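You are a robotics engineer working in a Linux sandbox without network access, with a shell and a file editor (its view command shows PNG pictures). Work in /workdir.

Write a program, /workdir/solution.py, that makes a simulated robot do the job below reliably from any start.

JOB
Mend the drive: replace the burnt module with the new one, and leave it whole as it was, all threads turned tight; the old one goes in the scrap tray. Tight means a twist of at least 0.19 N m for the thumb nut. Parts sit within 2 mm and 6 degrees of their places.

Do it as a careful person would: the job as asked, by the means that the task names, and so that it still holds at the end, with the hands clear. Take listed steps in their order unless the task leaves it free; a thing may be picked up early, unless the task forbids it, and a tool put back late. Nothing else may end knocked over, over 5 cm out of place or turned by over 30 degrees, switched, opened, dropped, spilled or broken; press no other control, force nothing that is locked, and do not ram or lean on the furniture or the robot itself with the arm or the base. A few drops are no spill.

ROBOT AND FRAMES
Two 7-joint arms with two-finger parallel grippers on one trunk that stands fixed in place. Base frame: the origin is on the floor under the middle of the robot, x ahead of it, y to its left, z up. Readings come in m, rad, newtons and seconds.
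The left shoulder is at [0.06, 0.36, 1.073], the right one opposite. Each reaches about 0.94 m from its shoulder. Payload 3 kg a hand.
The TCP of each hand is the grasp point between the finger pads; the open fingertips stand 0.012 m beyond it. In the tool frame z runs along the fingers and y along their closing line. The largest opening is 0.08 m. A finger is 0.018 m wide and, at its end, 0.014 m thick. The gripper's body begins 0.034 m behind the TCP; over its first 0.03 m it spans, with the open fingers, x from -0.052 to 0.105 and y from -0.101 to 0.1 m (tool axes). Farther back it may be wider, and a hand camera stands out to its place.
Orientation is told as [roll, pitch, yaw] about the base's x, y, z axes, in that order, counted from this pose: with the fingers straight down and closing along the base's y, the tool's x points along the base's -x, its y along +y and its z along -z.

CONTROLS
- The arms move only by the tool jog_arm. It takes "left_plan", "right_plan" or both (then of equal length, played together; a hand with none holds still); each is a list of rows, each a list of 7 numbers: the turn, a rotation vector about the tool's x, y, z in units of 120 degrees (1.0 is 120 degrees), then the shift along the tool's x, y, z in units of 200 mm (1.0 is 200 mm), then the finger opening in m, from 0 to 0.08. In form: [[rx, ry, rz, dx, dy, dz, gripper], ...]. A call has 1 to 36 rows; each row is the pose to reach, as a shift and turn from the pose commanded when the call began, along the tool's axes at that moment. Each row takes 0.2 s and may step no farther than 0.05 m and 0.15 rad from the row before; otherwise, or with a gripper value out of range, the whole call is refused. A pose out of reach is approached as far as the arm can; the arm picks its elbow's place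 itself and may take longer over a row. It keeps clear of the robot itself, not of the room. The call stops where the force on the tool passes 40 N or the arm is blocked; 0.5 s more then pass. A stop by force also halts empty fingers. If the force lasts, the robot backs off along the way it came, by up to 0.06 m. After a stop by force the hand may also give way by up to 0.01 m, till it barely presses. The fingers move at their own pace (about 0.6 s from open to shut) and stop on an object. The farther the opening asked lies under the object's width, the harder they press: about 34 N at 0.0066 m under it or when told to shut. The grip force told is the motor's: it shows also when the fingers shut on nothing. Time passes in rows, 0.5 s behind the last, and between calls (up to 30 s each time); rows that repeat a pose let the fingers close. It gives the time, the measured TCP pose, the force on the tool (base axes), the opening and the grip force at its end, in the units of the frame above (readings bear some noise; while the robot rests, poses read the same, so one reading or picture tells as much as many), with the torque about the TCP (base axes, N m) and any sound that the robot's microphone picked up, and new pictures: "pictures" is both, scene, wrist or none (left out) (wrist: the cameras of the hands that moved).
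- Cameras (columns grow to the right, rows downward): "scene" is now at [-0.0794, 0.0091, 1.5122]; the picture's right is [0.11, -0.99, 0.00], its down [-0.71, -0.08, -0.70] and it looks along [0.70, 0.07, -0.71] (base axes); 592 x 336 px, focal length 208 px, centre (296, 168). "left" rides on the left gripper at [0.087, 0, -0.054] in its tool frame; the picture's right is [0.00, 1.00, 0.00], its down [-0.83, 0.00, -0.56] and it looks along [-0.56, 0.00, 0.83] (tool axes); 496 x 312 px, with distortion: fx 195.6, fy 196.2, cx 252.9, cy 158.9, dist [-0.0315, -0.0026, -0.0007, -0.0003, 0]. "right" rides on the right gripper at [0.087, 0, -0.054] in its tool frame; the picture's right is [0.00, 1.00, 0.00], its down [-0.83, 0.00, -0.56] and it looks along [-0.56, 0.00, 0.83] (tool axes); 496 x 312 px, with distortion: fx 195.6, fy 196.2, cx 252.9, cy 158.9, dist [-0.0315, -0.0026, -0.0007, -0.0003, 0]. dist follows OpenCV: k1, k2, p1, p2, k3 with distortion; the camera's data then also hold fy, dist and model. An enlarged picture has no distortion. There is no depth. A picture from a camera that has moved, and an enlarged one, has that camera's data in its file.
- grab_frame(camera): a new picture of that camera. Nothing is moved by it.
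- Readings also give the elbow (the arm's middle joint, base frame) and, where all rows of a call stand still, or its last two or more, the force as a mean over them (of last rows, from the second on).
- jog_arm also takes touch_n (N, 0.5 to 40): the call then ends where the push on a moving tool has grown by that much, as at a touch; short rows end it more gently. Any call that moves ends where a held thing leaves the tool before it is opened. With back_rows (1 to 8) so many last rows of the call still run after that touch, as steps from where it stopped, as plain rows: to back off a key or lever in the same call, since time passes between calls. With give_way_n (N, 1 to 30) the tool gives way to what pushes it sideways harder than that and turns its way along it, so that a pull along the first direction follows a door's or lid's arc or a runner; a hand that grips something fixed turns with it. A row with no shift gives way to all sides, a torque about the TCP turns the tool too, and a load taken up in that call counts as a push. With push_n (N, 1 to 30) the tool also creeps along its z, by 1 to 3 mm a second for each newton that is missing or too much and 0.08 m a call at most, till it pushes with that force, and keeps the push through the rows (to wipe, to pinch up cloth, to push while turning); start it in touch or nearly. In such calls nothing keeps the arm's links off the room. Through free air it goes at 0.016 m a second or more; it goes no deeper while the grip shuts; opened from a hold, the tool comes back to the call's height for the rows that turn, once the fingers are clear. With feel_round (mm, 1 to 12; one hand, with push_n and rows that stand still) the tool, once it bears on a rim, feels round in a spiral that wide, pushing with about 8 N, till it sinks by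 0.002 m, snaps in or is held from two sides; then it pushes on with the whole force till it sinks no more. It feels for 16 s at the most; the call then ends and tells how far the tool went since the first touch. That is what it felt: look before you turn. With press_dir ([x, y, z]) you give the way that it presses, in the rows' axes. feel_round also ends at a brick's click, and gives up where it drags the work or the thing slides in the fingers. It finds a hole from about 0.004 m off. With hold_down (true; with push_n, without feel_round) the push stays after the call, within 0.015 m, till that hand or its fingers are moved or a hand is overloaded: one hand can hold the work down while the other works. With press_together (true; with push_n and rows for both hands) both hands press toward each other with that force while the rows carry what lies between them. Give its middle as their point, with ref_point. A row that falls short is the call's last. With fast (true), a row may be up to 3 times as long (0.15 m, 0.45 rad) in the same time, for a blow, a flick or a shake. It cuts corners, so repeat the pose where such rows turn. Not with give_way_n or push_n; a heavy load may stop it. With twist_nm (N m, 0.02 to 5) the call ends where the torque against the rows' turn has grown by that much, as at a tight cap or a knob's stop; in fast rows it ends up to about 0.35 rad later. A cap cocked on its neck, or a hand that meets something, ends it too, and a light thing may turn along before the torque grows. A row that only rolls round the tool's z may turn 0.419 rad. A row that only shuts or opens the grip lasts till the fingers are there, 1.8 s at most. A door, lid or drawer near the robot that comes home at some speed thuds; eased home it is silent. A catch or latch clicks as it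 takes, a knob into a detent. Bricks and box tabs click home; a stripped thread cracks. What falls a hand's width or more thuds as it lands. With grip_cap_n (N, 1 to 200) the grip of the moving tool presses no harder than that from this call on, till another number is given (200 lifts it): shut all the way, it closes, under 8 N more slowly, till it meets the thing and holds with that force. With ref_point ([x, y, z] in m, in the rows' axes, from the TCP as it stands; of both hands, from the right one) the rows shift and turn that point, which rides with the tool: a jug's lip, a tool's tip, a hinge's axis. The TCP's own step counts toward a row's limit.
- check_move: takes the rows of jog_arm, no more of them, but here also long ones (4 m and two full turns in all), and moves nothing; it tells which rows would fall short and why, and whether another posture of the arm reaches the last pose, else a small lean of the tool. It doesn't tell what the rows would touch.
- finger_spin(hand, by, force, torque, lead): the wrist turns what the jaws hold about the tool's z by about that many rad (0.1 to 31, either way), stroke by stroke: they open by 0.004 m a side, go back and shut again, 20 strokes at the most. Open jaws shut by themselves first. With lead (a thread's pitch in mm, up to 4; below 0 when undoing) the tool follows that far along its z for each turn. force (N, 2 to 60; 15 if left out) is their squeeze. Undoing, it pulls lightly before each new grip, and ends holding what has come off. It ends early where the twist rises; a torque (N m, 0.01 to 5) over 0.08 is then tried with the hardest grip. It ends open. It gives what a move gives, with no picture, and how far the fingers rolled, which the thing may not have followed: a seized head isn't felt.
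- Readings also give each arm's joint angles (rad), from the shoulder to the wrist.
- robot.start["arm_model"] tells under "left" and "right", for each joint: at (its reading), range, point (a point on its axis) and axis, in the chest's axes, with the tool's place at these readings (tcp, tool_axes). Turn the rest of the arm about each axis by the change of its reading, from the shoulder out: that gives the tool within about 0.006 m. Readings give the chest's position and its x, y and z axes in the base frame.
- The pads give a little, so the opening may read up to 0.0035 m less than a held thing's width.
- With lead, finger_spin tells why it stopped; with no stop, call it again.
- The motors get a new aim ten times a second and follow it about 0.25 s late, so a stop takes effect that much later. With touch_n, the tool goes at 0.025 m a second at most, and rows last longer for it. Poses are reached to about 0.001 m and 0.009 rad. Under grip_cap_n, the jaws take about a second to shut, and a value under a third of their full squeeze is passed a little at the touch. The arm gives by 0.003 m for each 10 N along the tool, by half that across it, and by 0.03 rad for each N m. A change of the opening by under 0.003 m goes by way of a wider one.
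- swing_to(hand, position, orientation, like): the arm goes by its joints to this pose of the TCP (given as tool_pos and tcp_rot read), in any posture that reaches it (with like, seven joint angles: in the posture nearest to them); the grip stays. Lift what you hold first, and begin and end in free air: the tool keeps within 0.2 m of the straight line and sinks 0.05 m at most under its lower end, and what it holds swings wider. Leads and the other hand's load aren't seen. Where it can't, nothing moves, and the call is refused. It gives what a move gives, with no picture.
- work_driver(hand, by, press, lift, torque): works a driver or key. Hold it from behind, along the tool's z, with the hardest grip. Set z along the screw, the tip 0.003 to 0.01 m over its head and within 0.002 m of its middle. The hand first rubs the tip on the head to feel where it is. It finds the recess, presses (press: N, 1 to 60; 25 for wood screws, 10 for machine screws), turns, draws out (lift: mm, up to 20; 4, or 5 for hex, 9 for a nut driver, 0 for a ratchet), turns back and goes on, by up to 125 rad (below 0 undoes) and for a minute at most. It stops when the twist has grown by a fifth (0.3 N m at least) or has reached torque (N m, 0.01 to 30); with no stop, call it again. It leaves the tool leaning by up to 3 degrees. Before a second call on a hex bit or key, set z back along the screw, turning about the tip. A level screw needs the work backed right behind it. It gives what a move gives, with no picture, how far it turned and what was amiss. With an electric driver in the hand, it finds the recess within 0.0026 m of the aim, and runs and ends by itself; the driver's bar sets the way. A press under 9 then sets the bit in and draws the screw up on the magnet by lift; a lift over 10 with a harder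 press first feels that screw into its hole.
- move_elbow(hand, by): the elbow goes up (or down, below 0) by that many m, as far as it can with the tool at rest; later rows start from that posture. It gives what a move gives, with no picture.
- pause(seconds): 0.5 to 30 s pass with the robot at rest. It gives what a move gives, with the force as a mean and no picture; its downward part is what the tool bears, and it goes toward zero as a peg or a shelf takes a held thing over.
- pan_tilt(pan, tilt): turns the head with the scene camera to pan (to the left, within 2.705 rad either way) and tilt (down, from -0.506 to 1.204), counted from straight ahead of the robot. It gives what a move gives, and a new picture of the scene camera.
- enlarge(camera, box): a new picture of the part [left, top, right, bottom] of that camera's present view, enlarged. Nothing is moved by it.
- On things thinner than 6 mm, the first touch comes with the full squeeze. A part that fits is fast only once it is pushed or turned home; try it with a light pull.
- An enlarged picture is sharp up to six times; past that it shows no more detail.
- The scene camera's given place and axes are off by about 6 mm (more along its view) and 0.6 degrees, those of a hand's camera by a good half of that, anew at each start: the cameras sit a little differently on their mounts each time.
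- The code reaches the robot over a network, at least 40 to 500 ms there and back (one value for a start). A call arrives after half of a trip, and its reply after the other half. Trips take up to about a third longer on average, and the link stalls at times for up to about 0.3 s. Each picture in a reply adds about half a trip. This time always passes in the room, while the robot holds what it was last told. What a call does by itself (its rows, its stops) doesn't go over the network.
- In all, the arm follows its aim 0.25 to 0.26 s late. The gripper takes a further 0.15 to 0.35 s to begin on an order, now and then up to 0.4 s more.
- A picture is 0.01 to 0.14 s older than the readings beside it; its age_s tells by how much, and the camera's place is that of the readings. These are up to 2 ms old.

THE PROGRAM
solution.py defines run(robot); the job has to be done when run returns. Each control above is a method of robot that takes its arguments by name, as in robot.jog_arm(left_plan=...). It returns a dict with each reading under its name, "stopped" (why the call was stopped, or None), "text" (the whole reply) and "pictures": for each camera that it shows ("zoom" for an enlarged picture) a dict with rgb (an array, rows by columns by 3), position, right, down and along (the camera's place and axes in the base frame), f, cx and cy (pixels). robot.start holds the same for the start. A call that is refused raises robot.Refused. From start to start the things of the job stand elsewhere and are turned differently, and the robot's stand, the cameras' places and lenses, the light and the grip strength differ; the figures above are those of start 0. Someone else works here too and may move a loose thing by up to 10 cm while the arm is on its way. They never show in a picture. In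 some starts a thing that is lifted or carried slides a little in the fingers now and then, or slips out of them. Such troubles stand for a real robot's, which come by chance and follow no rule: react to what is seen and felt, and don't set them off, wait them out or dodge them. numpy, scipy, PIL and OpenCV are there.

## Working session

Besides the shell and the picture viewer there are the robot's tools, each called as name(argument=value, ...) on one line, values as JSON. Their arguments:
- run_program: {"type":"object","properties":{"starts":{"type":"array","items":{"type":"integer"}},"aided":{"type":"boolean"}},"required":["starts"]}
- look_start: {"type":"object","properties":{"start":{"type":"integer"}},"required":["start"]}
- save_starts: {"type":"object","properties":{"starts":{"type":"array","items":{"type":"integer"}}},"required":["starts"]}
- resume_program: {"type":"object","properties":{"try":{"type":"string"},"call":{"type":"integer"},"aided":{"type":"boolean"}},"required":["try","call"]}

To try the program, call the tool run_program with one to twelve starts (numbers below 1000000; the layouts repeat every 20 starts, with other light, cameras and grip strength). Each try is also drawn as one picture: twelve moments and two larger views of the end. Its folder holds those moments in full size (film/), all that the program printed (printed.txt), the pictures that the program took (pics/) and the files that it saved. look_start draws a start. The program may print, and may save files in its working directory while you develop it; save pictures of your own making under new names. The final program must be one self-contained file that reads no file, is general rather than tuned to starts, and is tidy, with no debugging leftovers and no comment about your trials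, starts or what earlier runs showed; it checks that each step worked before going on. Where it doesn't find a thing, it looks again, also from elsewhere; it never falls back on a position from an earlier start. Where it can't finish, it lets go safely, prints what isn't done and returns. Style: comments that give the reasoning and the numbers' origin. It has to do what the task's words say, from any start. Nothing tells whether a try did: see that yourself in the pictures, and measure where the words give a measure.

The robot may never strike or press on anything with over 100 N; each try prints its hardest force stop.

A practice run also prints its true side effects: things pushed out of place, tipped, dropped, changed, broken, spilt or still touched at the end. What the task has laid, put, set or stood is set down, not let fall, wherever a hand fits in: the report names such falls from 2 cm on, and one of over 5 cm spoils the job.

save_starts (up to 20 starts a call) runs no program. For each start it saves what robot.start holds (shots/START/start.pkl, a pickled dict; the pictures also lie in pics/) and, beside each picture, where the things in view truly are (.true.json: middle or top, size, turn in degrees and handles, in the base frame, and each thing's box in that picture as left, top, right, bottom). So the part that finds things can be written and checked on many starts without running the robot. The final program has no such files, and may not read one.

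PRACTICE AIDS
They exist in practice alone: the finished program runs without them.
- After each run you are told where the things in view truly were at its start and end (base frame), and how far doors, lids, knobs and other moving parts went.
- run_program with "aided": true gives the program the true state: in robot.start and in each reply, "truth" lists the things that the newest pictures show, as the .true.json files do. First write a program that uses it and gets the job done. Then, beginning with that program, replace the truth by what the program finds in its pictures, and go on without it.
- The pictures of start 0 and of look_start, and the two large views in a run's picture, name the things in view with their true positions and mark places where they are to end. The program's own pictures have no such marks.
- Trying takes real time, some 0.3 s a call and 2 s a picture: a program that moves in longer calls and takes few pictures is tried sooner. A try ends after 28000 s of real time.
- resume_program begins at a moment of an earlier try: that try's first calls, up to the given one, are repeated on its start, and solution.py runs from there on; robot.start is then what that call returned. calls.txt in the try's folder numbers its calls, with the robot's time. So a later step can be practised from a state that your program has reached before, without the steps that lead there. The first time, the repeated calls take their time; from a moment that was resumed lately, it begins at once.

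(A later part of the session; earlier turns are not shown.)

```bash
cd /workdir; cat src/f_look.py
```

```text
# ---------------------------------------------------------------- knowing where things are

SEEN = 0.42  # true fits bear out over half of a thing's edges, chance fits a third at most
EXPECTED = 0.35  # enough for a fit just where the thing stood; deep shade takes some of the edges
GLIMPSED = 0.3  # enough for a find from afar, which a closer look checks
CONFIRMED = 3.5  # evidence from three close pictures; a nut gives 6 or more, clutter 2
LEVEL = np.array([0, 0, 0.03, 2 * MM, 2 * MM, 0])  # freedom of a thing that stands on a known height
LOOSE = np.array([0.12, 0.12, 0.05, 3 * MM, 3 * MM, 4 * MM])  # of a thing that lies anyhow
PINCHED = np.array([0.005, 0.05, 0.005, 2 * MM, 0.4 * MM, 2 * MM])  # between the pads, in the tool's axes
MOUNT = np.array([0.006, 0.006, 0.006, 4 * MM, 4 * MM, 5 * MM])  # the hand camera's stated error
SPARE = 0.014  # height kept free under hand and load, which may slide some 5 mm in the fingers

# How a fallen part may be tipped, as (axis, angle): onto a face, or else propped on something.
LYING = [(0, 0), (0, 180), (0, 90), (90, 90)]
LEANING = [(axis, angle) for axis in (0, 90) for angle in range(18, 180, 18) if angle != 90]


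class Scene:
    """The things of the job, the looking for them, and moves that keep clear of them."""

    def __init__(self, robot):
        self.robot, self.hand, self.bench = robot, Hand(robot, "left"), Bench()
        self.lens = robot.start["pictures"]["left"]
        self.mount, self.balance, self.offsets = frame(), 1.0, []
        self.grasped = 0.0  # the fingers' gap when they took their load
        self.drive = Thing("drive", drive_shape(), (150, 110, 20), ("blue", "yellow"), symmetry=1)
        self.tray = Thing("scrap tray", tray_shape(), (110, 90, 25), ("red",))
        self.plate = Thing("spares plate", plate_shape(), (70, 60, 8), ("pink", "copper"))
        self.burnt, self.new = module("burnt module", ("dark",)), module("new module", ("copper",), ("pale",))
        self.burnt.is_scrap = True
        self.layers = [layer("heat sink", sink_shape(), 24, ("pale", "dark"), 34, 20),
                       layer("fan", fan_shape(), 15, ("dark", "red"), 58, 14.5),
                       layer("finger guard", guard_shape(), 10, ("yellow",), 73, 13.5)]
        self.nuts = [thumb_nut("first nut", 1), thumb_nut("second nut", -1)]
        self.supports = [self.drive, self.tray, self.plate]
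        self.parts = [self.burnt, self.new, *self.layers, *self.nuts]
        for part in (self.burnt, *self.layers, *self.nuts):
            part.carrier, part.local = self.drive, part.seat
        self.note_offset(self.lens)

    @property
    def held(self):
        return next((part for part in self.parts if part.carrier is self.hand), None)

    def group(self, thing):
        """The thing and what it carries."""
        return [thing] + [part for part in self.parts if part.carrier is thing]

    def bodies(self, but=()):
        """(shape, pose) of what stands on the bench and has been found."""
        return [(thing.shape, thing.pose) for thing in (*self.supports, *self.parts)
                if thing not in but and thing.carrier is not self.hand and not thing.lost
                and (thing.carrier or thing).local is not None]

    # ------------------------------------------------------------ pictures

    def note_offset(self, picture):
        """The camera's told pose is steadier than the tool's reading, so the tool's pose is taken from it."""
        told = Camera(picture, self.mount).told
        self.offsets.append(inv(self.hand.pose) @ told)
        mean = np.mean(self.offsets, 0)
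        self.offset = frame(mean[:3, 3], Rotation.from_matrix(mean[:3, :3]).as_matrix())
        self.hand.pose = told @ inv(self.offset)

    def look(self, points=None):
        """A picture of the hand's camera, enlarged round the points if any are given."""
        if points is None:
            picture = self.robot.grab_frame(camera="left")["pictures"]["left"]
        else:
            camera = Camera(self.lens, self.mount)
            camera.told = self.hand.pose @ self.offset
            pixels = np.clip(camera.project(points), 0, camera.size)
            half = camera.size / 2 * np.clip((np.ptp(pixels, axis=0) / camera.size).max(), 0.25, 1)
            middle = np.clip((pixels.min(0) + pixels.max(0)) / 2, half, camera.size - half)
            box = [int(round(side)) for side in (*(middle - half), *(middle + half))]
            picture = self.robot.enlarge(camera="left", box=box)["pictures"]["zoom"]
        self.note_offset(picture)
        view = View(picture, self.mount, self.balance)
        view.hand = [(fingers_shape(self.hand.gap), self.hand.pose)]
        if self.held:
            view.hand.append((self.held.shape, self.held.pose))
        return view

    def look_at(self, thing, margin=0.012):
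        around = grid([-margin, margin], [-margin, margin], [-margin / 2, margin / 2])
        points = np.vstack([hull for member in self.group(thing) for hull in member.shape.hulls(member.pose)])
        return self.look((points[:, None] + around).reshape(-1, 3))

    # ------------------------------------------------------------ fitting

    def match(self, views, thing, poses, shifts, step, freedom, axes=None, keep=3):
        """The best fit of the thing near any of the poses and shifts."""
        parts = [(member.shape, frame() if member is thing else member.local) for member in self.group(thing)]
        for view in views:
            view.others = self.bodies(but=self.group(thing))
        fits = [refine(views, parts, pose, freedom, axes, slack=max(0.6 * step, 1.5 * MM))
                for pose in poses[:1] + scan(views, parts, poses, shifts, step, keep)]
        fits = [fit._replace(share=fit.share * max(self.colour_share(view, thing, fit.pose) for view in views))
                for fit in fits]
        return max(fits, key=evidence)

    @staticmethod
    def colour_share(view, thing, pose):
        """1 if the thing's colours cover a good part of it. Glare and mirrored mat may take the rest."""
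        points = carry(pose, (thing.filling(thing.size[1] / 8) - UP * thing.size[2]) * (0.8, 0.8, 0.5) + UP * thing.size[2])
        points = points[view.shows(points)]
        if len(points) < 10:
            return 0.0
        return min(1.0, sample(view.coloured(*thing.colours), view.project(points)[None]).mean() / 0.25)

    @staticmethod
    def turned_as_before(thing, pose):
        """Of the poses that look alike, the one nearest to how the thing stood (or to the base's axes)."""
        before = frame() if thing.local is None else thing.pose
        count = thing.symmetry or 360
        return min((pose @ turn(UP * 2 * np.pi * k / count) for k in range(count)), key=lambda p: apart(p, before)[1])

    def spot(self, thing, view=None):
        """Measure a thing that stands about where it is expected. False if it doesn't.

        A grille or a tray that is shifted still fits half of its edges. So the scan is wide, and it is
        made anew round a fit that lies far out.
        """
        view = view or self.look_at(thing)
        step = 2 * MM
        swings = spread(8 * DEG, min(4 * DEG, 2 * step / thing.size[0])) if thing.symmetry else [0]
        freedom = LEVEL * (1, 1, 0, 1, 1, 1) if not thing.symmetry and tilt_of(thing.pose) < DEG else LEVEL
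        shifts = grid(*[spread(0.006 + thing.size[0] / 6, step)] * 2, [0])
        pose = thing.pose
        for _ in range(3):
            poses = [standing(pose[:3, 3], yaw) @ frame(axes=pose[:3, :3]) for yaw in sorted(swings, key=abs)]
            fit = self.match([view], thing, poses, shifts, step, freedom)
            if not fit.share or np.all(np.array(apart(fit.pose, pose)) < (5 * MM, 5 * DEG)):
                break
            pose = fit.pose
        if fit.share < (EXPECTED if apart(fit.pose, thing.pose)[0] < 2.5 * MM else SEEN):
            return False
        thing.put(fit.pose, thing.carrier)
        if len(self.group(thing)) > 1:  # what it carries has some play, so its own edges have the last word
            view.others = self.bodies(but=[thing])
            own = refine([view], [(thing.shape, frame())], fit.pose, LEVEL, slack=0.6 * MM)
            thing.put(own.pose if own.share else fit.pose)
        return True

    def nut_height(self, nut, view):
        """How high over its seat the nut stands on its stud, or None if it isn't there."""
        seat = self.drive.pose @ nut.seat
        freedom = np.array([0.01, 0.01, 0, 0.2 * MM, 0.2 * MM, 2 * MM])
        fit = self.match([view], nut, [seat], grid([0], [0], np.arange(-2, 12) * MM), MM, freedom)
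        if fit.share < SEEN:
            return None
        height = fit.pose[2, 3] - seat[2, 3]
        nut.put(standing(seat[:3, 3] + UP * height, yaw_of(nut.pose)), self.drive)
        return height

    def inspect_load(self):
        """Measure how the load sits in the fingers; it may have slid or swung about the closing line."""
        thing = self.held
        view = self.look_at(thing)
        view.hand = view.hand[:1]
        for swing, slide in ((20 * DEG, 9 * MM), (60 * DEG, 15 * MM)):
            poses = [self.hand.pose @ turn((0, part, 0)) @ thing.local for part in sorted(spread(swing, 4 * DEG), key=abs)]
            shifts = grid(spread(slide, 1.5 * MM), [0], spread(slide, 1.5 * MM)) @ self.hand.pose[:3, :3].T
            fit = self.match([view], thing, poses, shifts, 1.5 * MM, PINCHED, self.hand.pose, keep=4)
            if fit.share >= SEEN:
                thing.put(fit.pose, self.hand)
                return True
        return False

    # ------------------------------------------------------------ searching

    def likely_places(self, view, thing, colours):
        """Where patches of the thing's colours and size lie, as points on whatever is under them."""
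        unhidden, half = view.unhidden(self.bodies(but=self.supports + self.group(thing))), thing.size[2] / 2
        chart = self.bench.chart(view, view.coloured(*colours) * unhidden, half)
        chart *= self.bench.top & (self.bench.strangers == 0)
        side = thing.size[1] / self.bench.CELL
        patch = cv2.GaussianBlur(chart, (0, 0), side / 3) - cv2.GaussianBlur(chart, (0, 0), side)
        rows, columns = np.nonzero((patch == cv2.dilate(patch, np.ones((int(side) | 1,) * 2))) & (patch > 0.06))
        relief = self.bench.relief(self.bodies(but=self.group(thing)) if thing in self.parts else [], 0)
        places = []
        for k in np.argsort(-patch[rows, columns])[:5]:
            low = self.bench.places[rows[k], columns[k]] + UP * half
            ray = low + np.outer(np.linspace(0.1, 0, 101) / (view.eye[2] - low[2]), view.eye - low)
            floor = self.bench.at(relief, ray)
            sunk = ray[:, 2] - half - floor
            hit = np.argmax((sunk < 1e-5) & (sunk > -2 * MM))  # a ray that runs into a wall goes on behind it
            places.append(np.array([*ray[hit, :2], floor[hit]]))
        return places

    @staticmethod
    def attitudes(thing, tips, step):
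        """The thing on the origin, tipped in each of these ways and at all headings."""
        poses = []
        for tipped in (thing.laid(*tip) for tip in tips):
            sweep = 2 * np.pi / (thing.symmetry or 360) if abs(tipped[2, 2]) > 0.99 else 2 * np.pi
            poses += [turn(UP * yaw) @ tipped for yaw in np.arange(0, sweep, min(15 * DEG, 2.5 * step / thing.size[0]))]
        return poses

    def search(self, view, thing, tips=LYING[:1]):
        """Fits of the thing at the likely places of the picture."""
        reach, step = 0.006 + thing.size[0] / 4, MM + thing.size[0] / 48  # glare takes a part of the patch
        shifts, poses = grid(spread(reach, step), spread(reach, step), [0]), self.attitudes(thing, tips, step)
        return [self.match([view], thing, [frame(place) @ pose for pose in poses], shifts, step, LEVEL, keep=2 + len(tips))
                for place in self.likely_places(view, thing, thing.top_colours if len(tips) == 1 else thing.colours)]

    def notice(self, thing, view):
        """Update a thing's place from a wide picture, if that should show it."""
        if thing.local is not None and view.shows(thing.middle[None]).any() and not self.spot(thing, view):
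            fit = max(self.search(view, thing), key=evidence, default=NO_FIT)
            if fit.share >= SEEN:
                thing.put(self.turned_as_before(thing, fit.pose))

    def seek(self, thing):
        """Find a thing that was moved or has fallen: from above its last place, then from round about."""
        last, is_part, checked = thing.pose, thing in self.parts, []
        if is_part:
            thing.lose()
        if thing is self.drive:  # its studs may now be anywhere round the hand
            self.go(raised(self.hand.pose, max(0, BENCH + 0.2 - self.hand.pose[2, 3])), step=0.025)
        for ahead, aside, wrist in ((0, 0, -0.5), (0, 0, -2.6), (0, 0, 1.4), (-0.12, 0.15, -0.5), (-0.12, -0.15, -0.5),
                                    (0.1, 0.15, 0), (0.1, -0.15, -1)):
            heading = standing(last[:3, 3], bearing(last[:3, 3]) + wrist)
            self.travel(tool(within_reach([*carry(heading, (ahead - 0.03, aside, 0))[:2], BENCH + 0.2]), yaw_of(heading)))
            view = self.look()
            if is_part:  # these may have been moved as well, and the part may lie on one of them
                for support in self.supports:
                    self.notice(support, view)
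            fits = self.search(view, thing, LYING if is_part else LYING[:1])
            if is_part and not ahead:  # most often it has dropped straight down, perhaps along the studs
                near = self.look(last[:3, 3] + grid([-0.06, 0.06], [-0.06, 0.06], [BENCH - last[2, 3], 0]))
                drops = grid(spread(9 * MM, 3 * MM), spread(9 * MM, 3 * MM), np.arange(BENCH - last[2, 3], 3 * MM, 3 * MM))
                fits += [self.match([near], thing, [last], drops, 3 * MM, LOOSE), *self.search(near, thing, LYING)]
            fits = [fit for fit in fits if fit.share >= GLIMPSED]
            for fit in sorted(fits, key=lambda fit: -evidence(fit) / (0.2 + apart(fit.pose, last)[0]))[:3]:
                middle = carry(fit.pose, UP * thing.size[2] / 2)
                if all(length(middle - other) > 0.012 for other in checked):
                    checked.append(middle)
                    if self.confirm(thing, fit.pose):
                        return
        raise Trouble(f"the {thing.name} isn't found")

    def confirm(self, thing, pose):
        """Check a find from close by. For a part, pictures from three sides settle how it lies."""
        before = thing.pose
        thing.put(self.turned_as_before(thing, pose))
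        if thing not in self.parts:
            self.hover(thing, yaw_of(self.hand.pose))
            if self.spot(thing):
                return True
            thing.put(before)
            return False
        views = []
        for wrist in np.array([-2.1, 0, 2.1]) * (1 if self.hand.wrist < WRIST_MIDDLE else -1):
            self.hover(thing, bearing(thing.middle) + WRIST_MIDDLE + wrist)
            views.append(self.look_at(thing, 0.02))
        poses = [frame(thing.middle - carry(pose, UP * thing.size[2] / 2)) @ pose
                 for pose in self.attitudes(thing, LYING + LEANING, 4 * MM)]
        shifts = grid(spread(0.012, 4 * MM), spread(0.012, 4 * MM), spread(0.008, 4 * MM))
        fit = self.match(views, thing, [thing.pose, *poses], shifts, 4 * MM, LOOSE, keep=12)
        if evidence(fit) < CONFIRMED or fit.share < SEEN or thing.shape.lowest(fit.pose) < BENCH - 3 * MM:
            thing.put(before)
            thing.lose()
            return False
        thing.put(self.turned_as_before(thing, fit.pose))
        return True

    # ------------------------------------------------------------ moving about

    def cloud(self, opening):
        """The hand and its load as points in the tool's frame."""
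        if self.held:
            return np.vstack([hand_cloud(self.hand.gap), carry(self.held.local, self.held.filling(4 * MM))])
        return np.vstack([hand_cloud(opening), hand_cloud(self.hand.gap)])

    def check_load(self):
        thing = self.held
        if thing and self.hand.gap < self.grasped - 0.006:
            thing.lose()
            raise Trouble(f"the {thing.name} slipped out of the fingers")

    def go(self, *path, **options):
        """A move through free air."""
        stopped = self.hand.move(*path, **options)
        self.check_load()
        if stopped:
            raise Trouble(f"the arm was stopped: {stopped}")

    def touch(self, target, force, step=2 * MM):
        """A slow move that ends at a touch. Returns how far it fell short."""
        self.hand.move(target, step=step, touch_n=force)
        self.check_load()
        return self.hand.pose[2, 3] - target[2, 3]

    def settle(self, target):
        """The joints stick, so a move ends up to some mm off; small moves take that out."""
        for _ in range(3):
            self.go(target, step=0.01)
            distance, angle = apart(self.hand.pose, target)
            if distance < 0.7 * MM and angle < 0.008:
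                return
        if distance > 3 * MM or angle > 0.03:
            raise Trouble("the hand doesn't get to its place")

    def travel(self, target, opening=None):
        """Go to a pose across the bench. Far out, a hand that leans can't swing round; it does so upright."""
        self.hand.straighten()
        ends = self.hand.pose, target
        if max(map(stretch_of, self.hand.way([target], 0.008, 0.07))) > max(REACH, *map(stretch_of, ends)) + 0.01:
            for end in ends:
                self.skim(self.cleared(tool(within_reach(end[:3, 3]), yaw_of(end)), self.hand.opening), None)
        self.skim(target, opening)

    def cleared(self, pose, opening):
        """The tool pose, raised as far as hand and load need."""
        room = self.bench.headroom(self.bench.relief(self.bodies(), 8 * MM), underside(pose, self.cloud(opening)))
        return raised(pose, max(0, SPARE - room))

    def skim(self, target, opening):
        """Go there as low as is safe, so that a load that slips has no long fall."""
        cloud = self.cloud(self.hand.opening if opening is None else opening)
        relief = np.maximum(self.bench.relief(self.bodies(), 8 * MM), BENCH + 0.014)  # the tray may have been moved
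        poses = [self.hand.pose, *self.hand.way([target], 0.008, 0.07)]
        lowest = np.array([pose[2, 3] - self.bench.headroom(relief, underside(pose, cloud)) + SPARE for pose in poses])
        lowest[1:-1] = np.maximum(lowest[1:-1], np.maximum(lowest[:-2], lowest[2:]))  # the arm cuts corners
        lowest[[0, -1]] = np.maximum(lowest[[0, -1]], (poses[0][2, 3], target[2, 3]))
        corners = [0]  # of a string drawn taut over these heights
        while corners[-1] < len(poses) - 1:
            slopes = (lowest[corners[-1] + 1:] - lowest[corners[-1]]) / np.arange(1, len(poses) - corners[-1])
            corners.append(len(poses) - 1 - int(np.argmax(np.round(slopes[::-1], 5))))
        path = [raised(poses[k], lowest[k] - poses[k][2, 3]) for k in corners] + [target]
        path = [pose for last, pose in zip(poses[:1] + path, path) if pose is target or max(apart(last, pose)) > 1e-3]
        self.go(*path, opening=opening, step=0.025 if self.held else 0.04)

    def hover(self, thing, yaw):
        """Stand over the thing where the camera sees all of it between the fingers."""
        top = max(member.shape.highest(member.pose) for member in self.group(thing.carrier or thing))
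        place = within_reach([*thing.middle[:2], top + 0.05])
        wrist = np.clip(wrap(yaw - bearing(place) - WRIST_MIDDLE), -WRIST_PLAY - 0.3, WRIST_PLAY + 0.3)
        pose = tool(place, bearing(place) + WRIST_MIDDLE + wrist)
        self.travel(self.cleared(pose, WIDE), None if self.held else WIDE)

    def is_free(self, pose, opening, margin=MM):
        """Whether the open hand can come straight down to the pose, with that much to spare."""
        points, sky = underside(pose, hand_cloud(opening)), pose[:3, 3] + 10 * UP
        return (self.bench.headroom(BENCH + self.bench.strangers, points) > MM
                and not any(shape.hides(place, points, sky, margin).any() for shape, place in self.bodies()))

    def awkwardness(self, pose, cloud, relief):
        """A cost, about in m of extra way, for a tool pose that is cramped, far out or much turned."""
        return (30 * max(0, -self.bench.headroom(relief, underside(pose, cloud)))
                + 30 * max(0, stretch_of(pose) - REACH)
                + 2 * max(0, abs(wrist_of(pose) - WRIST_MIDDLE) - WRIST_PLAY - 0.2)
                + 0.02 * abs(wrist_of(pose) - self.hand.wrist))
```

```bash
cd /workdir; sed -n 225,345p src/g_job.py
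```

```text
        """The tool pose in which the load touches the place, a frame on its support."""
        grip = inv(self.held.local)
        return place @ self.held.rest(grip)[1] @ grip

    def set_down(self, place, carrier=None):
        """Lower the load until it stands on the place, and let go. The hand keeps its heading."""
        place = standing(place[:3, 3], yaw_of(self.hand.pose) - yaw_of(self.over(frame())))
        thing, target = self.held, self.over(place)
        distance, angle = apart(self.hand.pose, raised(target, SPARE))
        if distance > 0.015 or angle > 3 * DEG:
            self.travel(raised(target, SPARE))
        if self.touch(raised(target, -4 * MM), 5) > 8 * MM:
            raise Trouble(f"something is in the way under the {thing.name}")
        settled = place @ thing.rest(inv(thing.local))[2]
        thing.put(frame((self.hand.pose - target)[:3, 3] * (1, 1, 0)) @ settled, self.hand)
        self.release(carrier)
        if tilt_of(settled) > DEG or apart(settled, self.hand.pose @ inv(target) @ place)[1] > 3 * DEG:
            thing.lose()

    def parking_place(self):
        """A place for the load on free mat nearby, with room for the hand and away from the edge."""
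        thing, bench, over = self.held, self.bench, self.over(frame())
        relief, cloud = bench.relief(self.bodies(), 6 * MM), hand_cloud(min(WIDE, thing.width + 0.02))
        room = bench.distance(bench.mat & (relief < BENCH + MM))
        radius = max(thing.size[0] / 2, 0.034)  # the open fingers need that much round a small part
        is_plain = tilt_of(over) > 155 * DEG and thing.rest(inv(thing.local))[0] < 1
        wanted = radius + (0.015 if is_plain else 0.1)  # and a hand that leans, now or to right it, much more
        cost = (length(bench.places - self.hand.pose[:3, 3] * (1, 1, 0) - UP * BENCH)
                + 6 * np.maximum(0, wanted - room) + 2 * np.maximum(0, 0.1 - bench.distance(bench.top))
                + 30 * np.maximum(0, length(bench.places[..., :2] - SHOULDER) - REACH + 0.02))
        cost = np.where(room > radius, cost + 0.5 * bench.shunned, np.inf)[::5, ::5]
        nearest = [k for k in np.argsort(cost, axis=None)[:120] if np.isfinite(cost.flat[k])]
        if not nearest:
            raise Trouble(f"there is no room to set the {thing.name} down")
        yaw = yaw_of(self.hand.pose) - yaw_of(over)
        options = [(cost.flat[k], standing(bench.places[::5, ::5].reshape(-1, 3)[k], yaw + swing))
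                   for k in nearest for swing in np.arange(8) * np.pi / 4]
        return min(options, key=lambda option: option[0] + self.awkwardness(option[1] @ over, cloud, relief))[1]

    def park(self):
        place = self.parking_place()
        try:
            self.travel(raised(self.over(place), SPARE + 0.004))
            self.inspect_load()
            self.set_down(place)
        except Trouble:
            self.bench.shunned |= length(self.bench.places - place[:3, 3]) < 0.03
            raise

    # ------------------------------------------------------------ the parts' ways

    def set_aside(self, thing):
        self.pick(thing)
        self.park()

    def scrap(self, thing):
        """Lay the burnt module flat in the middle of the tray."""
        self.pick(thing)
        for _ in range(3):
            cloud, relief = hand_cloud(thing.width + 0.012), self.bench.relief(self.bodies(), 2 * MM)
            over = self.over(frame())
            places = sorted((standing(UP * 4 * MM, yaw) for yaw in np.arange(24) * 15 * DEG),
                            key=lambda place: self.awkwardness(self.tray.pose @ place @ over, cloud, relief))
            place = next((place for place in places if self.is_free(self.tray.pose @ place @ over, self.hand.gap)), None)
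            if place is None or thing.rest(inv(thing.local))[0] > 0.5:
                raise Trouble(f"the {thing.name} can't be laid in the tray from this grip")
            self.travel(raised(self.tray.pose @ place @ over, 0.04))
            expected = self.tray.pose
            if not self.spot(self.tray):
                self.seek(self.tray)
            elif apart(expected, self.tray.pose)[0] < 0.015:
                break
        else:
            raise Trouble("the tray doesn't stay put")
        self.inspect_load()
        self.set_down(self.tray.pose @ place, self.tray)
        self.locate(thing, None)
        if not self.is_in_tray(thing):
            raise Trouble(f"the {thing.name} isn't in the tray")

    def is_in_tray(self, thing):
        x, y, z = carry(inv(self.tray.pose), thing.middle)
        return abs(x) < 0.04 and abs(y) < 0.03 and z < 0.022

    def line_up(self, aim):
        """Bring the load to the tool pose aim(), as measured anew from there in pictures of load and drive."""
        for _ in range(4):
            before = aim()
            if not self.inspect_load():
                raise Trouble(f"the {self.held.name} isn't seen in the fingers")
            if not self.find_drive():
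                raise Trouble("the drive was moved")
            self.settle(aim())
            if apart(before, aim())[0] < 2 * MM:
                return

    def fit(self, thing):
        """Lower a layer over the studs, or the new module into its socket."""
        is_module = thing is self.new
        self.pick(thing, self.drive.pose @ thing.seat)
        cloud, relief = hand_cloud(self.hand.gap), self.bench.relief(self.bodies(), 0)
        seat = min((thing.seat @ turn(UP * flip) for flip in (0, np.pi)),
                   key=lambda s: self.awkwardness(self.drive.pose @ s @ inv(thing.local), cloud, relief)
                   + 0.2 * apart(s, thing.seat)[1] / np.pi)  # the same way round as it was, if the arm can

        def seated():
            return self.drive.pose @ seat @ inv(thing.local)

        mouth = 4 * MM if is_module else STUD_TOP * MM - seat[2, 3]  # where it first meets socket or studs
        if is_module:
            self.travel(backed(seated(), 0.06, mouth + SPARE))
            self.inspect_load()
            self.check_hold()
            self.go(backed(seated(), 0.008, mouth + 0.009), step=0.015)
        else:
            self.travel(raised(seated(), mouth + SPARE + 0.002))
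        for miss in ((0, 0), (0, 0), (1, 0), (-1, 0), (0, 1), (0, -1)):
            self.line_up(lambda: raised(seated(), mouth + 0.004))
            self.check_hold()
            target = frame(self.drive.pose[:3, :2] @ miss * MM) @ seated()
            self.settle(raised(target, mouth + 0.002))  # the joints stick, and a longer way down may stray
```

```bash
cd /workdir; cat src/a_geom.py src/d_hand.py; cat dev/hook.py dev/inject.py; cat lg.sh ed.py
```

```text
"""Mend the motor drive with the left arm.

Order of work: both thumb nuts off, guard, fan and heat sink lifted from the studs and set aside,
the burnt module into the scrap tray, the new one into the socket, the stack back on, both nuts tight.

Everything is found by fitting the things' edges to pictures of the hand's camera. That camera is first
calibrated on the drive, since it sits some mm off its told place and the holes leave only 0.5 mm.
"""
from collections import namedtuple
from functools import lru_cache

import cv2
import numpy as np
from scipy.spatial.transform import Rotation

MM = 0.001
DEG = np.pi / 180
UP = np.array([0.0, 0.0, 1.0])
BENCH = 0.740  # height of the mat, as the fingertips touch it


# ---------------------------------------------------------------- frames (4 x 4 matrices)

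def frame(position=(0, 0, 0), axes=None):
    pose = np.eye(4)
    pose[:3, 3] = position
    if axes is not None:
        pose[:3, :3] = axes
    return pose


def turn(rotvec):
    return frame(axes=Rotation.from_rotvec(rotvec).as_matrix())


def standing(position, yaw):
    return frame(position) @ turn(UP * yaw)


def raised(pose, by):
    return frame(UP * by) @ pose


def carry(pose, points):
    return np.asarray(points) @ pose[:3, :3].T + pose[:3, 3]


def inv(pose):
    return frame(-pose[:3, :3].T @ pose[:3, 3], pose[:3, :3].T)


def rotvec_of(pose):
    return Rotation.from_matrix(pose[:3, :3]).as_rotvec()


def yaw_of(pose):
    """The heading, taken from the y axis so that it also holds for a leaning tool."""
    return np.arctan2(-pose[0, 1], pose[1, 1])


def tilt_of(pose):
    return np.arccos(np.clip(pose[2, 2], -1, 1))


def wrap(angle, period=2 * np.pi):
    return (angle + period / 2) % period - period / 2


def length(vectors):
    return np.linalg.norm(vectors, axis=-1)


def apart(first, second):
    """Distance and angle between two poses."""
    return length(first[:3, 3] - second[:3, 3]), length(rotvec_of(inv(first) @ second))


def grid(xs, ys, zs):
    return np.stack(np.meshgrid(xs, ys, zs, indexing="ij"), -1).reshape(-1, 3)


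def spread(reach, step):
    """Even steps from -reach to reach, with zero among them."""
    count = int(round(reach / step))
    return np.arange(-count, count + 1) * step


# ---------------------------------------------------------------- the hand

WIDE = 0.08
SHOULDER, SHOULDER_HEIGHT = np.array([0.06, 0.36]), 1.073
REACH = 0.78  # with the fingers down the left arm is stretched at 0.805 m from its shoulder
WRIST_MIDDLE = -0.75  # the last joint runs from -3.65 to 2.08 rad
WRIST_PLAY = 2.35  # a stroke from -3.1 to 1.6 rad is six of the nut's eight flats
FINGERS_DOWN = turn((0, np.pi, 0))
HOUSING = grid(spread(0.07, 0.007), spread(0.07, 0.007), [-0.07])  # it reaches some 0.095 m from the wrist's middle


class Trouble(Exception):
    """A step went wrong; it may be tried again."""


def tool(position, yaw, lean=0.0, slope=0.0):
    """A tool pose with the fingers down. The camera trails the heading; lean tips the hand towards it.

    slope is that of the closing line.
    """
    return standing(position, yaw) @ turn((slope, 0, 0)) @ FINGERS_DOWN @ turn((0, -lean, 0))


def backed(pose, back, up):
    """The tool pose drawn back, level, to its camera's side, and raised."""
    yaw = yaw_of(pose)
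    return frame((-back * np.cos(yaw), -back * np.sin(yaw), up)) @ pose


def bearing(position):
    """The heading at which the last joint reads zero; it was read off the arm at several places."""
    return np.arctan2(position[1] - SHOULDER[1], position[0] - SHOULDER[0]) - 0.06


def wrist_of(pose):
    return WRIST_MIDDLE + wrap(yaw_of(pose) - bearing(pose[:3, 3]) - WRIST_MIDDLE)


def wrist_centre(pose):
    """By the arm's model it lies 0.207 m behind the TCP, and from there 0.088 m aside, towards the shoulder."""
    aside = carry(inv(pose), (*SHOULDER, SHOULDER_HEIGHT))[:2]
    return carry(pose, (*(0.088 * aside / length(aside)), -0.207))


def stretch_of(pose):
    """How far the arm is stretched, told as the reach of an upright hand."""
    return length(wrist_centre(pose) - (*SHOULDER, SHOULDER_HEIGHT)) + 0.088


def underside(pose, cloud):
    """A cloud of points that rides on the tool, with those under the wrist's housing, in the base frame."""
    return np.vstack([carry(pose, cloud), wrist_centre(pose) + HOUSING])


def within_reach(position):
    out = np.array(position[:2]) - SHOULDER
    return np.array([*(SHOULDER + out * min(1, REACH / length(out))), position[2]])


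class Hand:
    """One arm's moves and readings."""

    def __init__(self, robot, side):
        self.robot, self.side, self.opening = robot, side, WIDE
        self.read(robot.start)

    def read(self, reply):
        axes = Rotation.from_euler("xyz", reply[self.side + "_tcp_rot"]).as_matrix()
        self.pose = frame(reply[self.side + "_tool_pos"], axes) @ FINGERS_DOWN
        self.gap = reply[self.side + "_finger_gap"]
        self.wrist = reply[self.side + "_joint angles"][6]
        self.twist = reply[self.side + "_torque"][2]  # what a nut sets against being tightened

    def play(self, rows, **options):
        """Run rows of (turn in rad, shift in m, opening). Returns why they were stopped, if so."""
        plan = [[float(value) for value in (*np.divide(spin, 120 * DEG), *np.divide(shift, 0.2), opening)]
                for spin, shift, opening in rows]
        reply = self.robot.jog_arm(**{self.side + "_plan": plan}, **options)
        self.read(reply)
        self.opening = rows[-1][2]
        return reply["stopped"]

    def way(self, path, step, angle):
        """Poses from the present one (left out) through those of the path, at most step and angle apart."""
        poses, wrist = [], self.wrist - WRIST_MIDDLE
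        for start, end in zip((self.pose, *path), path):
            swing = wrap(yaw_of(end) - yaw_of(start))
            wrist += swing + bearing(start[:3, 3]) - bearing(end[:3, 3])
            if abs(swing) > 0.5:  # the long way round, if the last joint's range asks for it
                swing, wrist = swing + wrap(wrist) - wrist, wrap(wrist)
            first, last = (turn(-UP * yaw_of(pose)) @ frame(axes=pose[:3, :3]) for pose in (start, end))
            tip, shift = rotvec_of(inv(first) @ last), end[:3, 3] - start[:3, 3]
            count = int(np.ceil(max(length(shift) / step, np.hypot(swing, length(tip)) / angle, 1)))
            poses += [standing(start[:3, 3] + share * shift, yaw_of(start) + share * swing) @ first @ turn(share * tip)
                      for share in np.arange(1, count + 1) / count]
        return poses

    def move(self, *path, opening=None, step=0.04, **options):
        """Go through the poses, counting from the measured pose. Returns why it was stopped, if so."""
        opening = self.opening if opening is None else opening
        poses = self.way(path, step, 0.12)
        while poses:
            rows = []
            while poses and len(rows) < 36 and (not rows or length(rows[-1][0]) < 2.8):
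                aim = poses.pop(0)
                ahead = inv(self.pose) @ aim
                rows.append((rotvec_of(ahead), ahead[:3, 3], opening))
            stopped = self.play(rows, **options)
            distance, angle = apart(self.pose, aim)
            if stopped or distance > 0.009 or angle > 0.1:
                return stopped or "the pose is out of reach"
            poses = poses and self.way(poses[:1], step, 0.12) + poses[1:]
        return None

    def straighten(self):
        """At a joint's end the arm swings its elbow out and stays so, but the headings count on a high elbow."""
        if tilt_of(self.pose) > 155 * DEG and abs(wrap(self.wrist - wrist_of(self.pose))) > 0.4:
            self.read(self.robot.move_elbow(hand=self.side, by=0.3))

    def grip(self, opening, **options):
        return self.play([((0, 0, 0), (0, 0, 0), opening)], **options)

    def advance(self, way):
        """Along the fingers, counted from the commanded pose: against something firm that makes a push."""
        return self.play([((0, 0, 0), UP * way, self.opening)])

    def roll(self, angle, opening, pitch=0.0, step=0.41, **options):
        """Set the fingers, then roll about them (clockwise from above), following a thread of that pitch."""
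        count = max(1, int(np.ceil(abs(angle) / step)))
        angles = np.linspace(0, angle, count + 1)[0 if opening != self.opening else 1:]
        return self.play([(UP * part, UP * part * pitch / (2 * np.pi), opening) for part in angles], **options)




# ================================================================ DEV HOOK
import builtins, time as _time, pickle as _pickle, traceback as _tb
_log = open('log.txt', 'w'); _S = dict(t=0.0, n=0, truth={}, depth=0, pic=0); _cases = open('cases.pkl', 'wb')
def L(*a): builtins.print('%6.1f #%d' % (_S['t'], _S['n']), '  ' * _S['depth'] + ' '.join(str(x) for x in a), file=_log, flush=True)
def print(*a): L('PRINT', *a); builtins.print(*a)
def _p(pose): return '(%.1f %.1f %.1f y%.1f t%.1f)' % (*(pose[:3, 3] * 1e3), yaw_of(pose) / DEG, tilt_of(pose) / DEG)
_NAMES = {'drive': 'motor drive', 'heat sink': 'drive heat sink', 'fan': 'drive fan', 'first nut': 'thumb nut', 'second nut': 'thumb nut'}
def _truth(thing, pose):
    T = _S['truth'].get(_NAMES.get(thing.name, thing.name))
    mid = carry(pose, UP * (0.047 if thing.name == 'drive' else thing.size[2] / 2))
    return mid, (min(T, key=lambda t: length(mid - t['centre'])) if T else None)
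def _err(thing, pose):
    mid, t = _truth(thing, pose)
    if not t: return ''
    return 'ERR %s y%.1f tilt %s' % (np.round((mid - t['centre']) * 1e3, 1), wrap(yaw_of(pose) - t['yaw'] * DEG, 2 * np.pi / (thing.symmetry or 8)) / DEG, t['tilt'])
class _Robot:
    def __init__(s, robot): s._r = robot; s.start = robot.start; s.Refused = robot.Refused
    def __getattr__(s, name):
        def call(**kw):
            r = getattr(s._r, name)(**kw); _S['n'] += 1; _S['t'] = r.get('time_s', _S['t']); _S['last'] = r
            if r.get('truth') and r.get('pictures'):
                T = r['truth']; T = T['things'] if isinstance(T, dict) else T; _S['truth'] = {}
                for t in T:
                    if 'centre' in t: _S['truth'].setdefault(t['name'], []).append(t)
            if name == 'move_elbow': L('ELBOW', r['left_joint angles'])
            if name == 'jog_arm' and 'left_plan' in kw:
                q = kw['left_plan']; snd = [l for l in r['text'].split('\n') if 'sound' in l or 'hear' in l]
                L('jog n%d' % len(q), 'rz%.2f' % (q[-1][2] * 120 * DEG), 'd', np.round(np.array(q[-1][3:6]) * 200, 1), 'g%.1f' % (q[-1][6] * 1e3), {k: np.round(v, 4).tolist() for k, v in kw.items() if k != 'left_plan'} or '',
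                  '->', np.round(np.array(r['left_tool_pos']) * 1e3, 1), 'j7 %.2f' % r['left_joint angles'][6], 'gap %.1f' % (r['left_finger_gap'] * 1e3), 'F', r['left_ft_force'], 'Tz', r['left_torque'][2], ('STOP ' + r['stopped'][:70]) if r['stopped'] else '', snd or '')
            return r
        return call
def _draw(views, bodies, name):
    ims = []
    for view in views:
        k = 1.5 if len(views) == 1 else 1
        im = cv2.resize(np.uint8(np.clip(view.rgb * 255, 0, 255))[:, :, ::-1], None, fx=k, fy=k, interpolation=cv2.INTER_CUBIC)
        P, T, _ = view.edges(bodies)
        if len(P) > 2:
            o, f = view.nearest_edges(P, view.normals(P, T), 0.3 * MM)
            for (u, v), w in zip((view.project(P) + 0.5) * k - 0.5, f):
                cv2.circle(im, (int(u * 16), int(v * 16)), 12, (0, 255, 0) if w > 0.4 else (255, 0, 255), -1, cv2.LINE_AA, 4)
        ims.append(cv2.resize(im, ims[0].shape[1::-1]) if ims else im)
    cv2.imwrite(name + '.jpg', np.hstack(ims), [cv2.IMWRITE_JPEG_QUALITY, 88])
def _wrap(cls, name):
    f = getattr(cls, name)
    def g(self, *a, **k):
        L('>', name, *[x.name for x in a if isinstance(x, Thing)]); _S['depth'] += 1; t = _time.process_time()
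        try: r = f(self, *a, **k)
        except Trouble as e:
            if not getattr(e, 'told', 0): L('!! TROUBLE', e)
            e.told = 1; raise
        finally: _S['depth'] -= 1
        if name in ('spot', 'nut_height', 'straddle', 'confirm'): L('<', name, r, *[_p(x.pose) + ' ' + _err(x, x.pose) for x in a if isinstance(x, Thing)])
        if name == 'loose_grip':
            P = a[0].pose @ r[0]; L('< loose', _p(P), 'lean %.0f' % (np.arcsin(-P[2, 0]) / DEG), 'w %.1f' % (r[1] * 1e3), 'rest %.2f' % a[0].rest(r[0])[0], 'cpu %.1f' % (_time.process_time() - t))
        if name == 'inspect_load':
            d = min((inv(g) @ inv(self.held.local) for g in self.held.grips), key=lambda d: length(rotvec_of(d)))
            L('< held', r, self.held.name, 'tool off grip', np.round(d[:3, 3] * 1e3, 1), np.round(rotvec_of(d) / DEG, 1), _err(self.held, self.held.pose))
        if name in ('screw_on', 'start_nut'): L('< turns', round(self.turns[a[0]], 3))
        if name == 'calibrate': L('< mount', np.round(self.mount[:3, 3] * 1e3, 1), np.round(rotvec_of(self.mount) / DEG, 2), _p(self.drive.pose), _err(self.drive, self.drive.pose))
        if name in ('get_bearings', 'set_aside', 'unscrew', 'scrap', 'fit', 'screw_on'):
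            _pickle.dump(_state(self), open('state_%d.pkl' % _S['n'], 'wb'))
        return r
    setattr(cls, name, g)
def _things(job): return [job.drive, job.tray, job.plate, *job.parts]
def _poses(job):
    things = _things(job); who = lambda c: None if c is None else 'hand' if c is job.hand else things.index(c)
    return [(who(t.carrier), t.local, t.lost) for t in things]
def _state(job):
    return dict(mount=job.mount, balance=job.balance, offsets=job.offsets, grasped=job.grasped, opening=job.hand.opening, lens={k: v for k, v in job.lens.items()},
                things=_poses(job), mat=job.bench.mat, top=job.bench.top, strangers=job.bench.strangers, dragged=job.dragged, turns=list(job.turns.values()))
def _restore(robot, path):
    s = _pickle.load(open(path, 'rb')); robot.start = dict(robot.start); robot.start['pictures'] = {'left': s['lens']}
    job = Job(robot); job.hand.read(robot.start)
    job.mount, job.balance, job.offsets, job.grasped, job.hand.opening = (s[k] for k in ('mount', 'balance', 'offsets', 'grasped', 'opening'))
    mean = np.mean(job.offsets, 0); job.offset = frame(mean[:3, 3], Rotation.from_matrix(mean[:3, :3]).as_matrix())
    job.bench.mat, job.bench.top, job.bench.strangers = s['mat'], s['top'], s['strangers']; job.dragged = s.get('dragged', np.zeros(3)); job.turns = dict(zip(job.nuts, s.get('turns', (0, 0))))
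    for t, (c, local, lost) in zip(_things(job), s['things']):
        t.carrier, t.local, t.lost = None if c is None else job.hand if c == 'hand' else _things(job)[c], local, lost
    return job
for _n in ('survey calibrate get_bearings spot nut_height inspect_load seek confirm pick take loose_grip lift release set_down park scrap fit line_up check_seated '
           'slide_drive straddle unscrew start_nut screw_on tighten wring recover set_aside finish withdraw travel').split(): _wrap(Job, _n)
_vinit = View.__init__
def _vi(self, picture, *a, **k):
    _vinit(self, picture, *a, **k); self.meta = {k: v for k, v in picture.items() if k != 'rgb'}; self.call = _S['n']
View.__init__ = _vi
_match = Scene.match
def _m(self, views, thing, *a, **k):
    t = _time.process_time(); fit = _match(self, views, thing, *a, **k); _S['pic'] += 1
    name = 'm%03d_%d_%s' % (_S['pic'], _S['n'], thing.name.replace(' ', '_'))
    L('match', name, '%.2f n%d e%.1f' % (fit.share, min(fit.count, 9999), max(evidence(fit), -9)), _p(fit.pose), _err(thing, fit.pose), 'cpu %.1f' % (_time.process_time() - t))
    if fit.share > 0.25 or len(views) > 1: _draw(views, placed([(m.shape, frame() if m is thing else m.local) for m in self.group(thing)], fit.pose), name)
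    _pickle.dump(dict(name=name, views=[(v.call, v.meta, v.mount, len(v.hand), v.hand[0][1] if v.hand else None, v.hand[0][0].solids if v.hand else None) for v in views], balance=self.balance,
                      hand=self.hand.pose, things=_poses(self), thing=_things(self).index(thing), a=[np.float32(x) if np.ndim(x) else x for x in a], k=k, fit=tuple(fit), truth=_truth(thing, fit.pose)[1]), _cases); _cases.flush()
    return fit
Scene.match = _m
_run = run
def run(robot):
    try: _run(_Robot(robot))
    except Exception: L(_tb.format_exc()); builtins.print('CRASH', _tb.format_exc()[-600:])


# ---- practice only: let go of the load now and then, and put beliefs off as if things had been moved
_PLANS = [dict(drop={'first nut': (0.5, 1), 'second nut': (0.3, 2), 'fan': (0.3, 1)}, move=['new module', 'scrap tray']),
          dict(drop={'finger guard': (0.3, 2), 'heat sink': (0.3, 2)}, move=['first nut', 'fan'])]
_rng = None; _drops = {}; _plan = None
def _init(self):
    global _rng, _plan
    if _rng is None:
        _rng = np.random.default_rng(int(abs(self.lens['position'][1]) * 1e4) + 1); _plan = _PLANS[_rng.integers(len(_PLANS))]; L('PLAN', _plan)
_go = Scene.go
def _go2(self, *path, **options):
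    _init(self); t = self.held; D = _plan['drop']
    if t and t.name in D and _drops.get(t.name, 0) < D[t.name][1] and apart(self.hand.pose, path[-1])[0] > 0.008 and _rng.random() < D[t.name][0]:
        _drops[t.name] = _drops.get(t.name, 0) + 1
        poses = self.hand.way(path, 0.005, 0.05); k = _rng.integers(len(poses) // 3, len(poses))
        self.hand.move(*poses[k % 4:k + 1:4], step=0.03)
        L('INJECT drop', t.name, _p(t.pose)); self.hand.grip(self.hand.gap + 0.004); self.hand.move(raised(self.hand.pose, 0.012), step=0.004); self.hand.gap = 0.0
        self.check_load()
    return _go(self, *path, **options)
Scene.go = _go2
def _shift(self, t):
    _init(self)
    if t.name in _plan['move'] and t.carrier is None and not t.lost:
        _plan['move'].remove(t.name); a = _rng.uniform(0, 6.28); d = _rng.uniform(0.03, 0.1)
        t.put(frame((d * np.cos(a), d * np.sin(a), 0)) @ t.pose @ turn(UP * _rng.uniform(-0.3, 0.3))); L('INJECT move', t.name, round(d, 3), _p(t.pose))
_pick = Job.pick
def _pick2(self, thing, *a):
    _shift(self, thing); _pick(self, thing, *a)
    if thing is self.burnt: _shift(self, self.tray)
    if thing.name == 'fan' and a: _shift(self, self.drive)
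Job.pick = _pick2
#!/bin/bash
# lg.sh RUN FROM TO : compact log between two call numbers
awk -v a=${2:-0} -v b=${3:-99999} '{n=substr($2,2)+0; if(n>=a && n<=b) print}' runs/$1/log.txt | grep -v -e "> travel" -e "> spot" -e "> inspect" -e "> nut_h" -e "> release" -e "< spot True" | sed -E 's/ +/ /g; s/ cpu [0-9.]+//; s/STOP stopped in row ([0-9]+) \(left hand\): the force on the tool chan/TOUCH\1/; s/\[ /[/g; s/ \]/]/g; s/^ //' | cut -c1-190
def sub(f,a,b,n=1):
    f='/workdir/src/'+f if '/' not in f else f
    s=open(f).read(); assert s.count(a)>=1,(f,a); assert n==0 or s.count(a)==1,('many',f,a); open(f,'w').write(s.replace(a,b))
```

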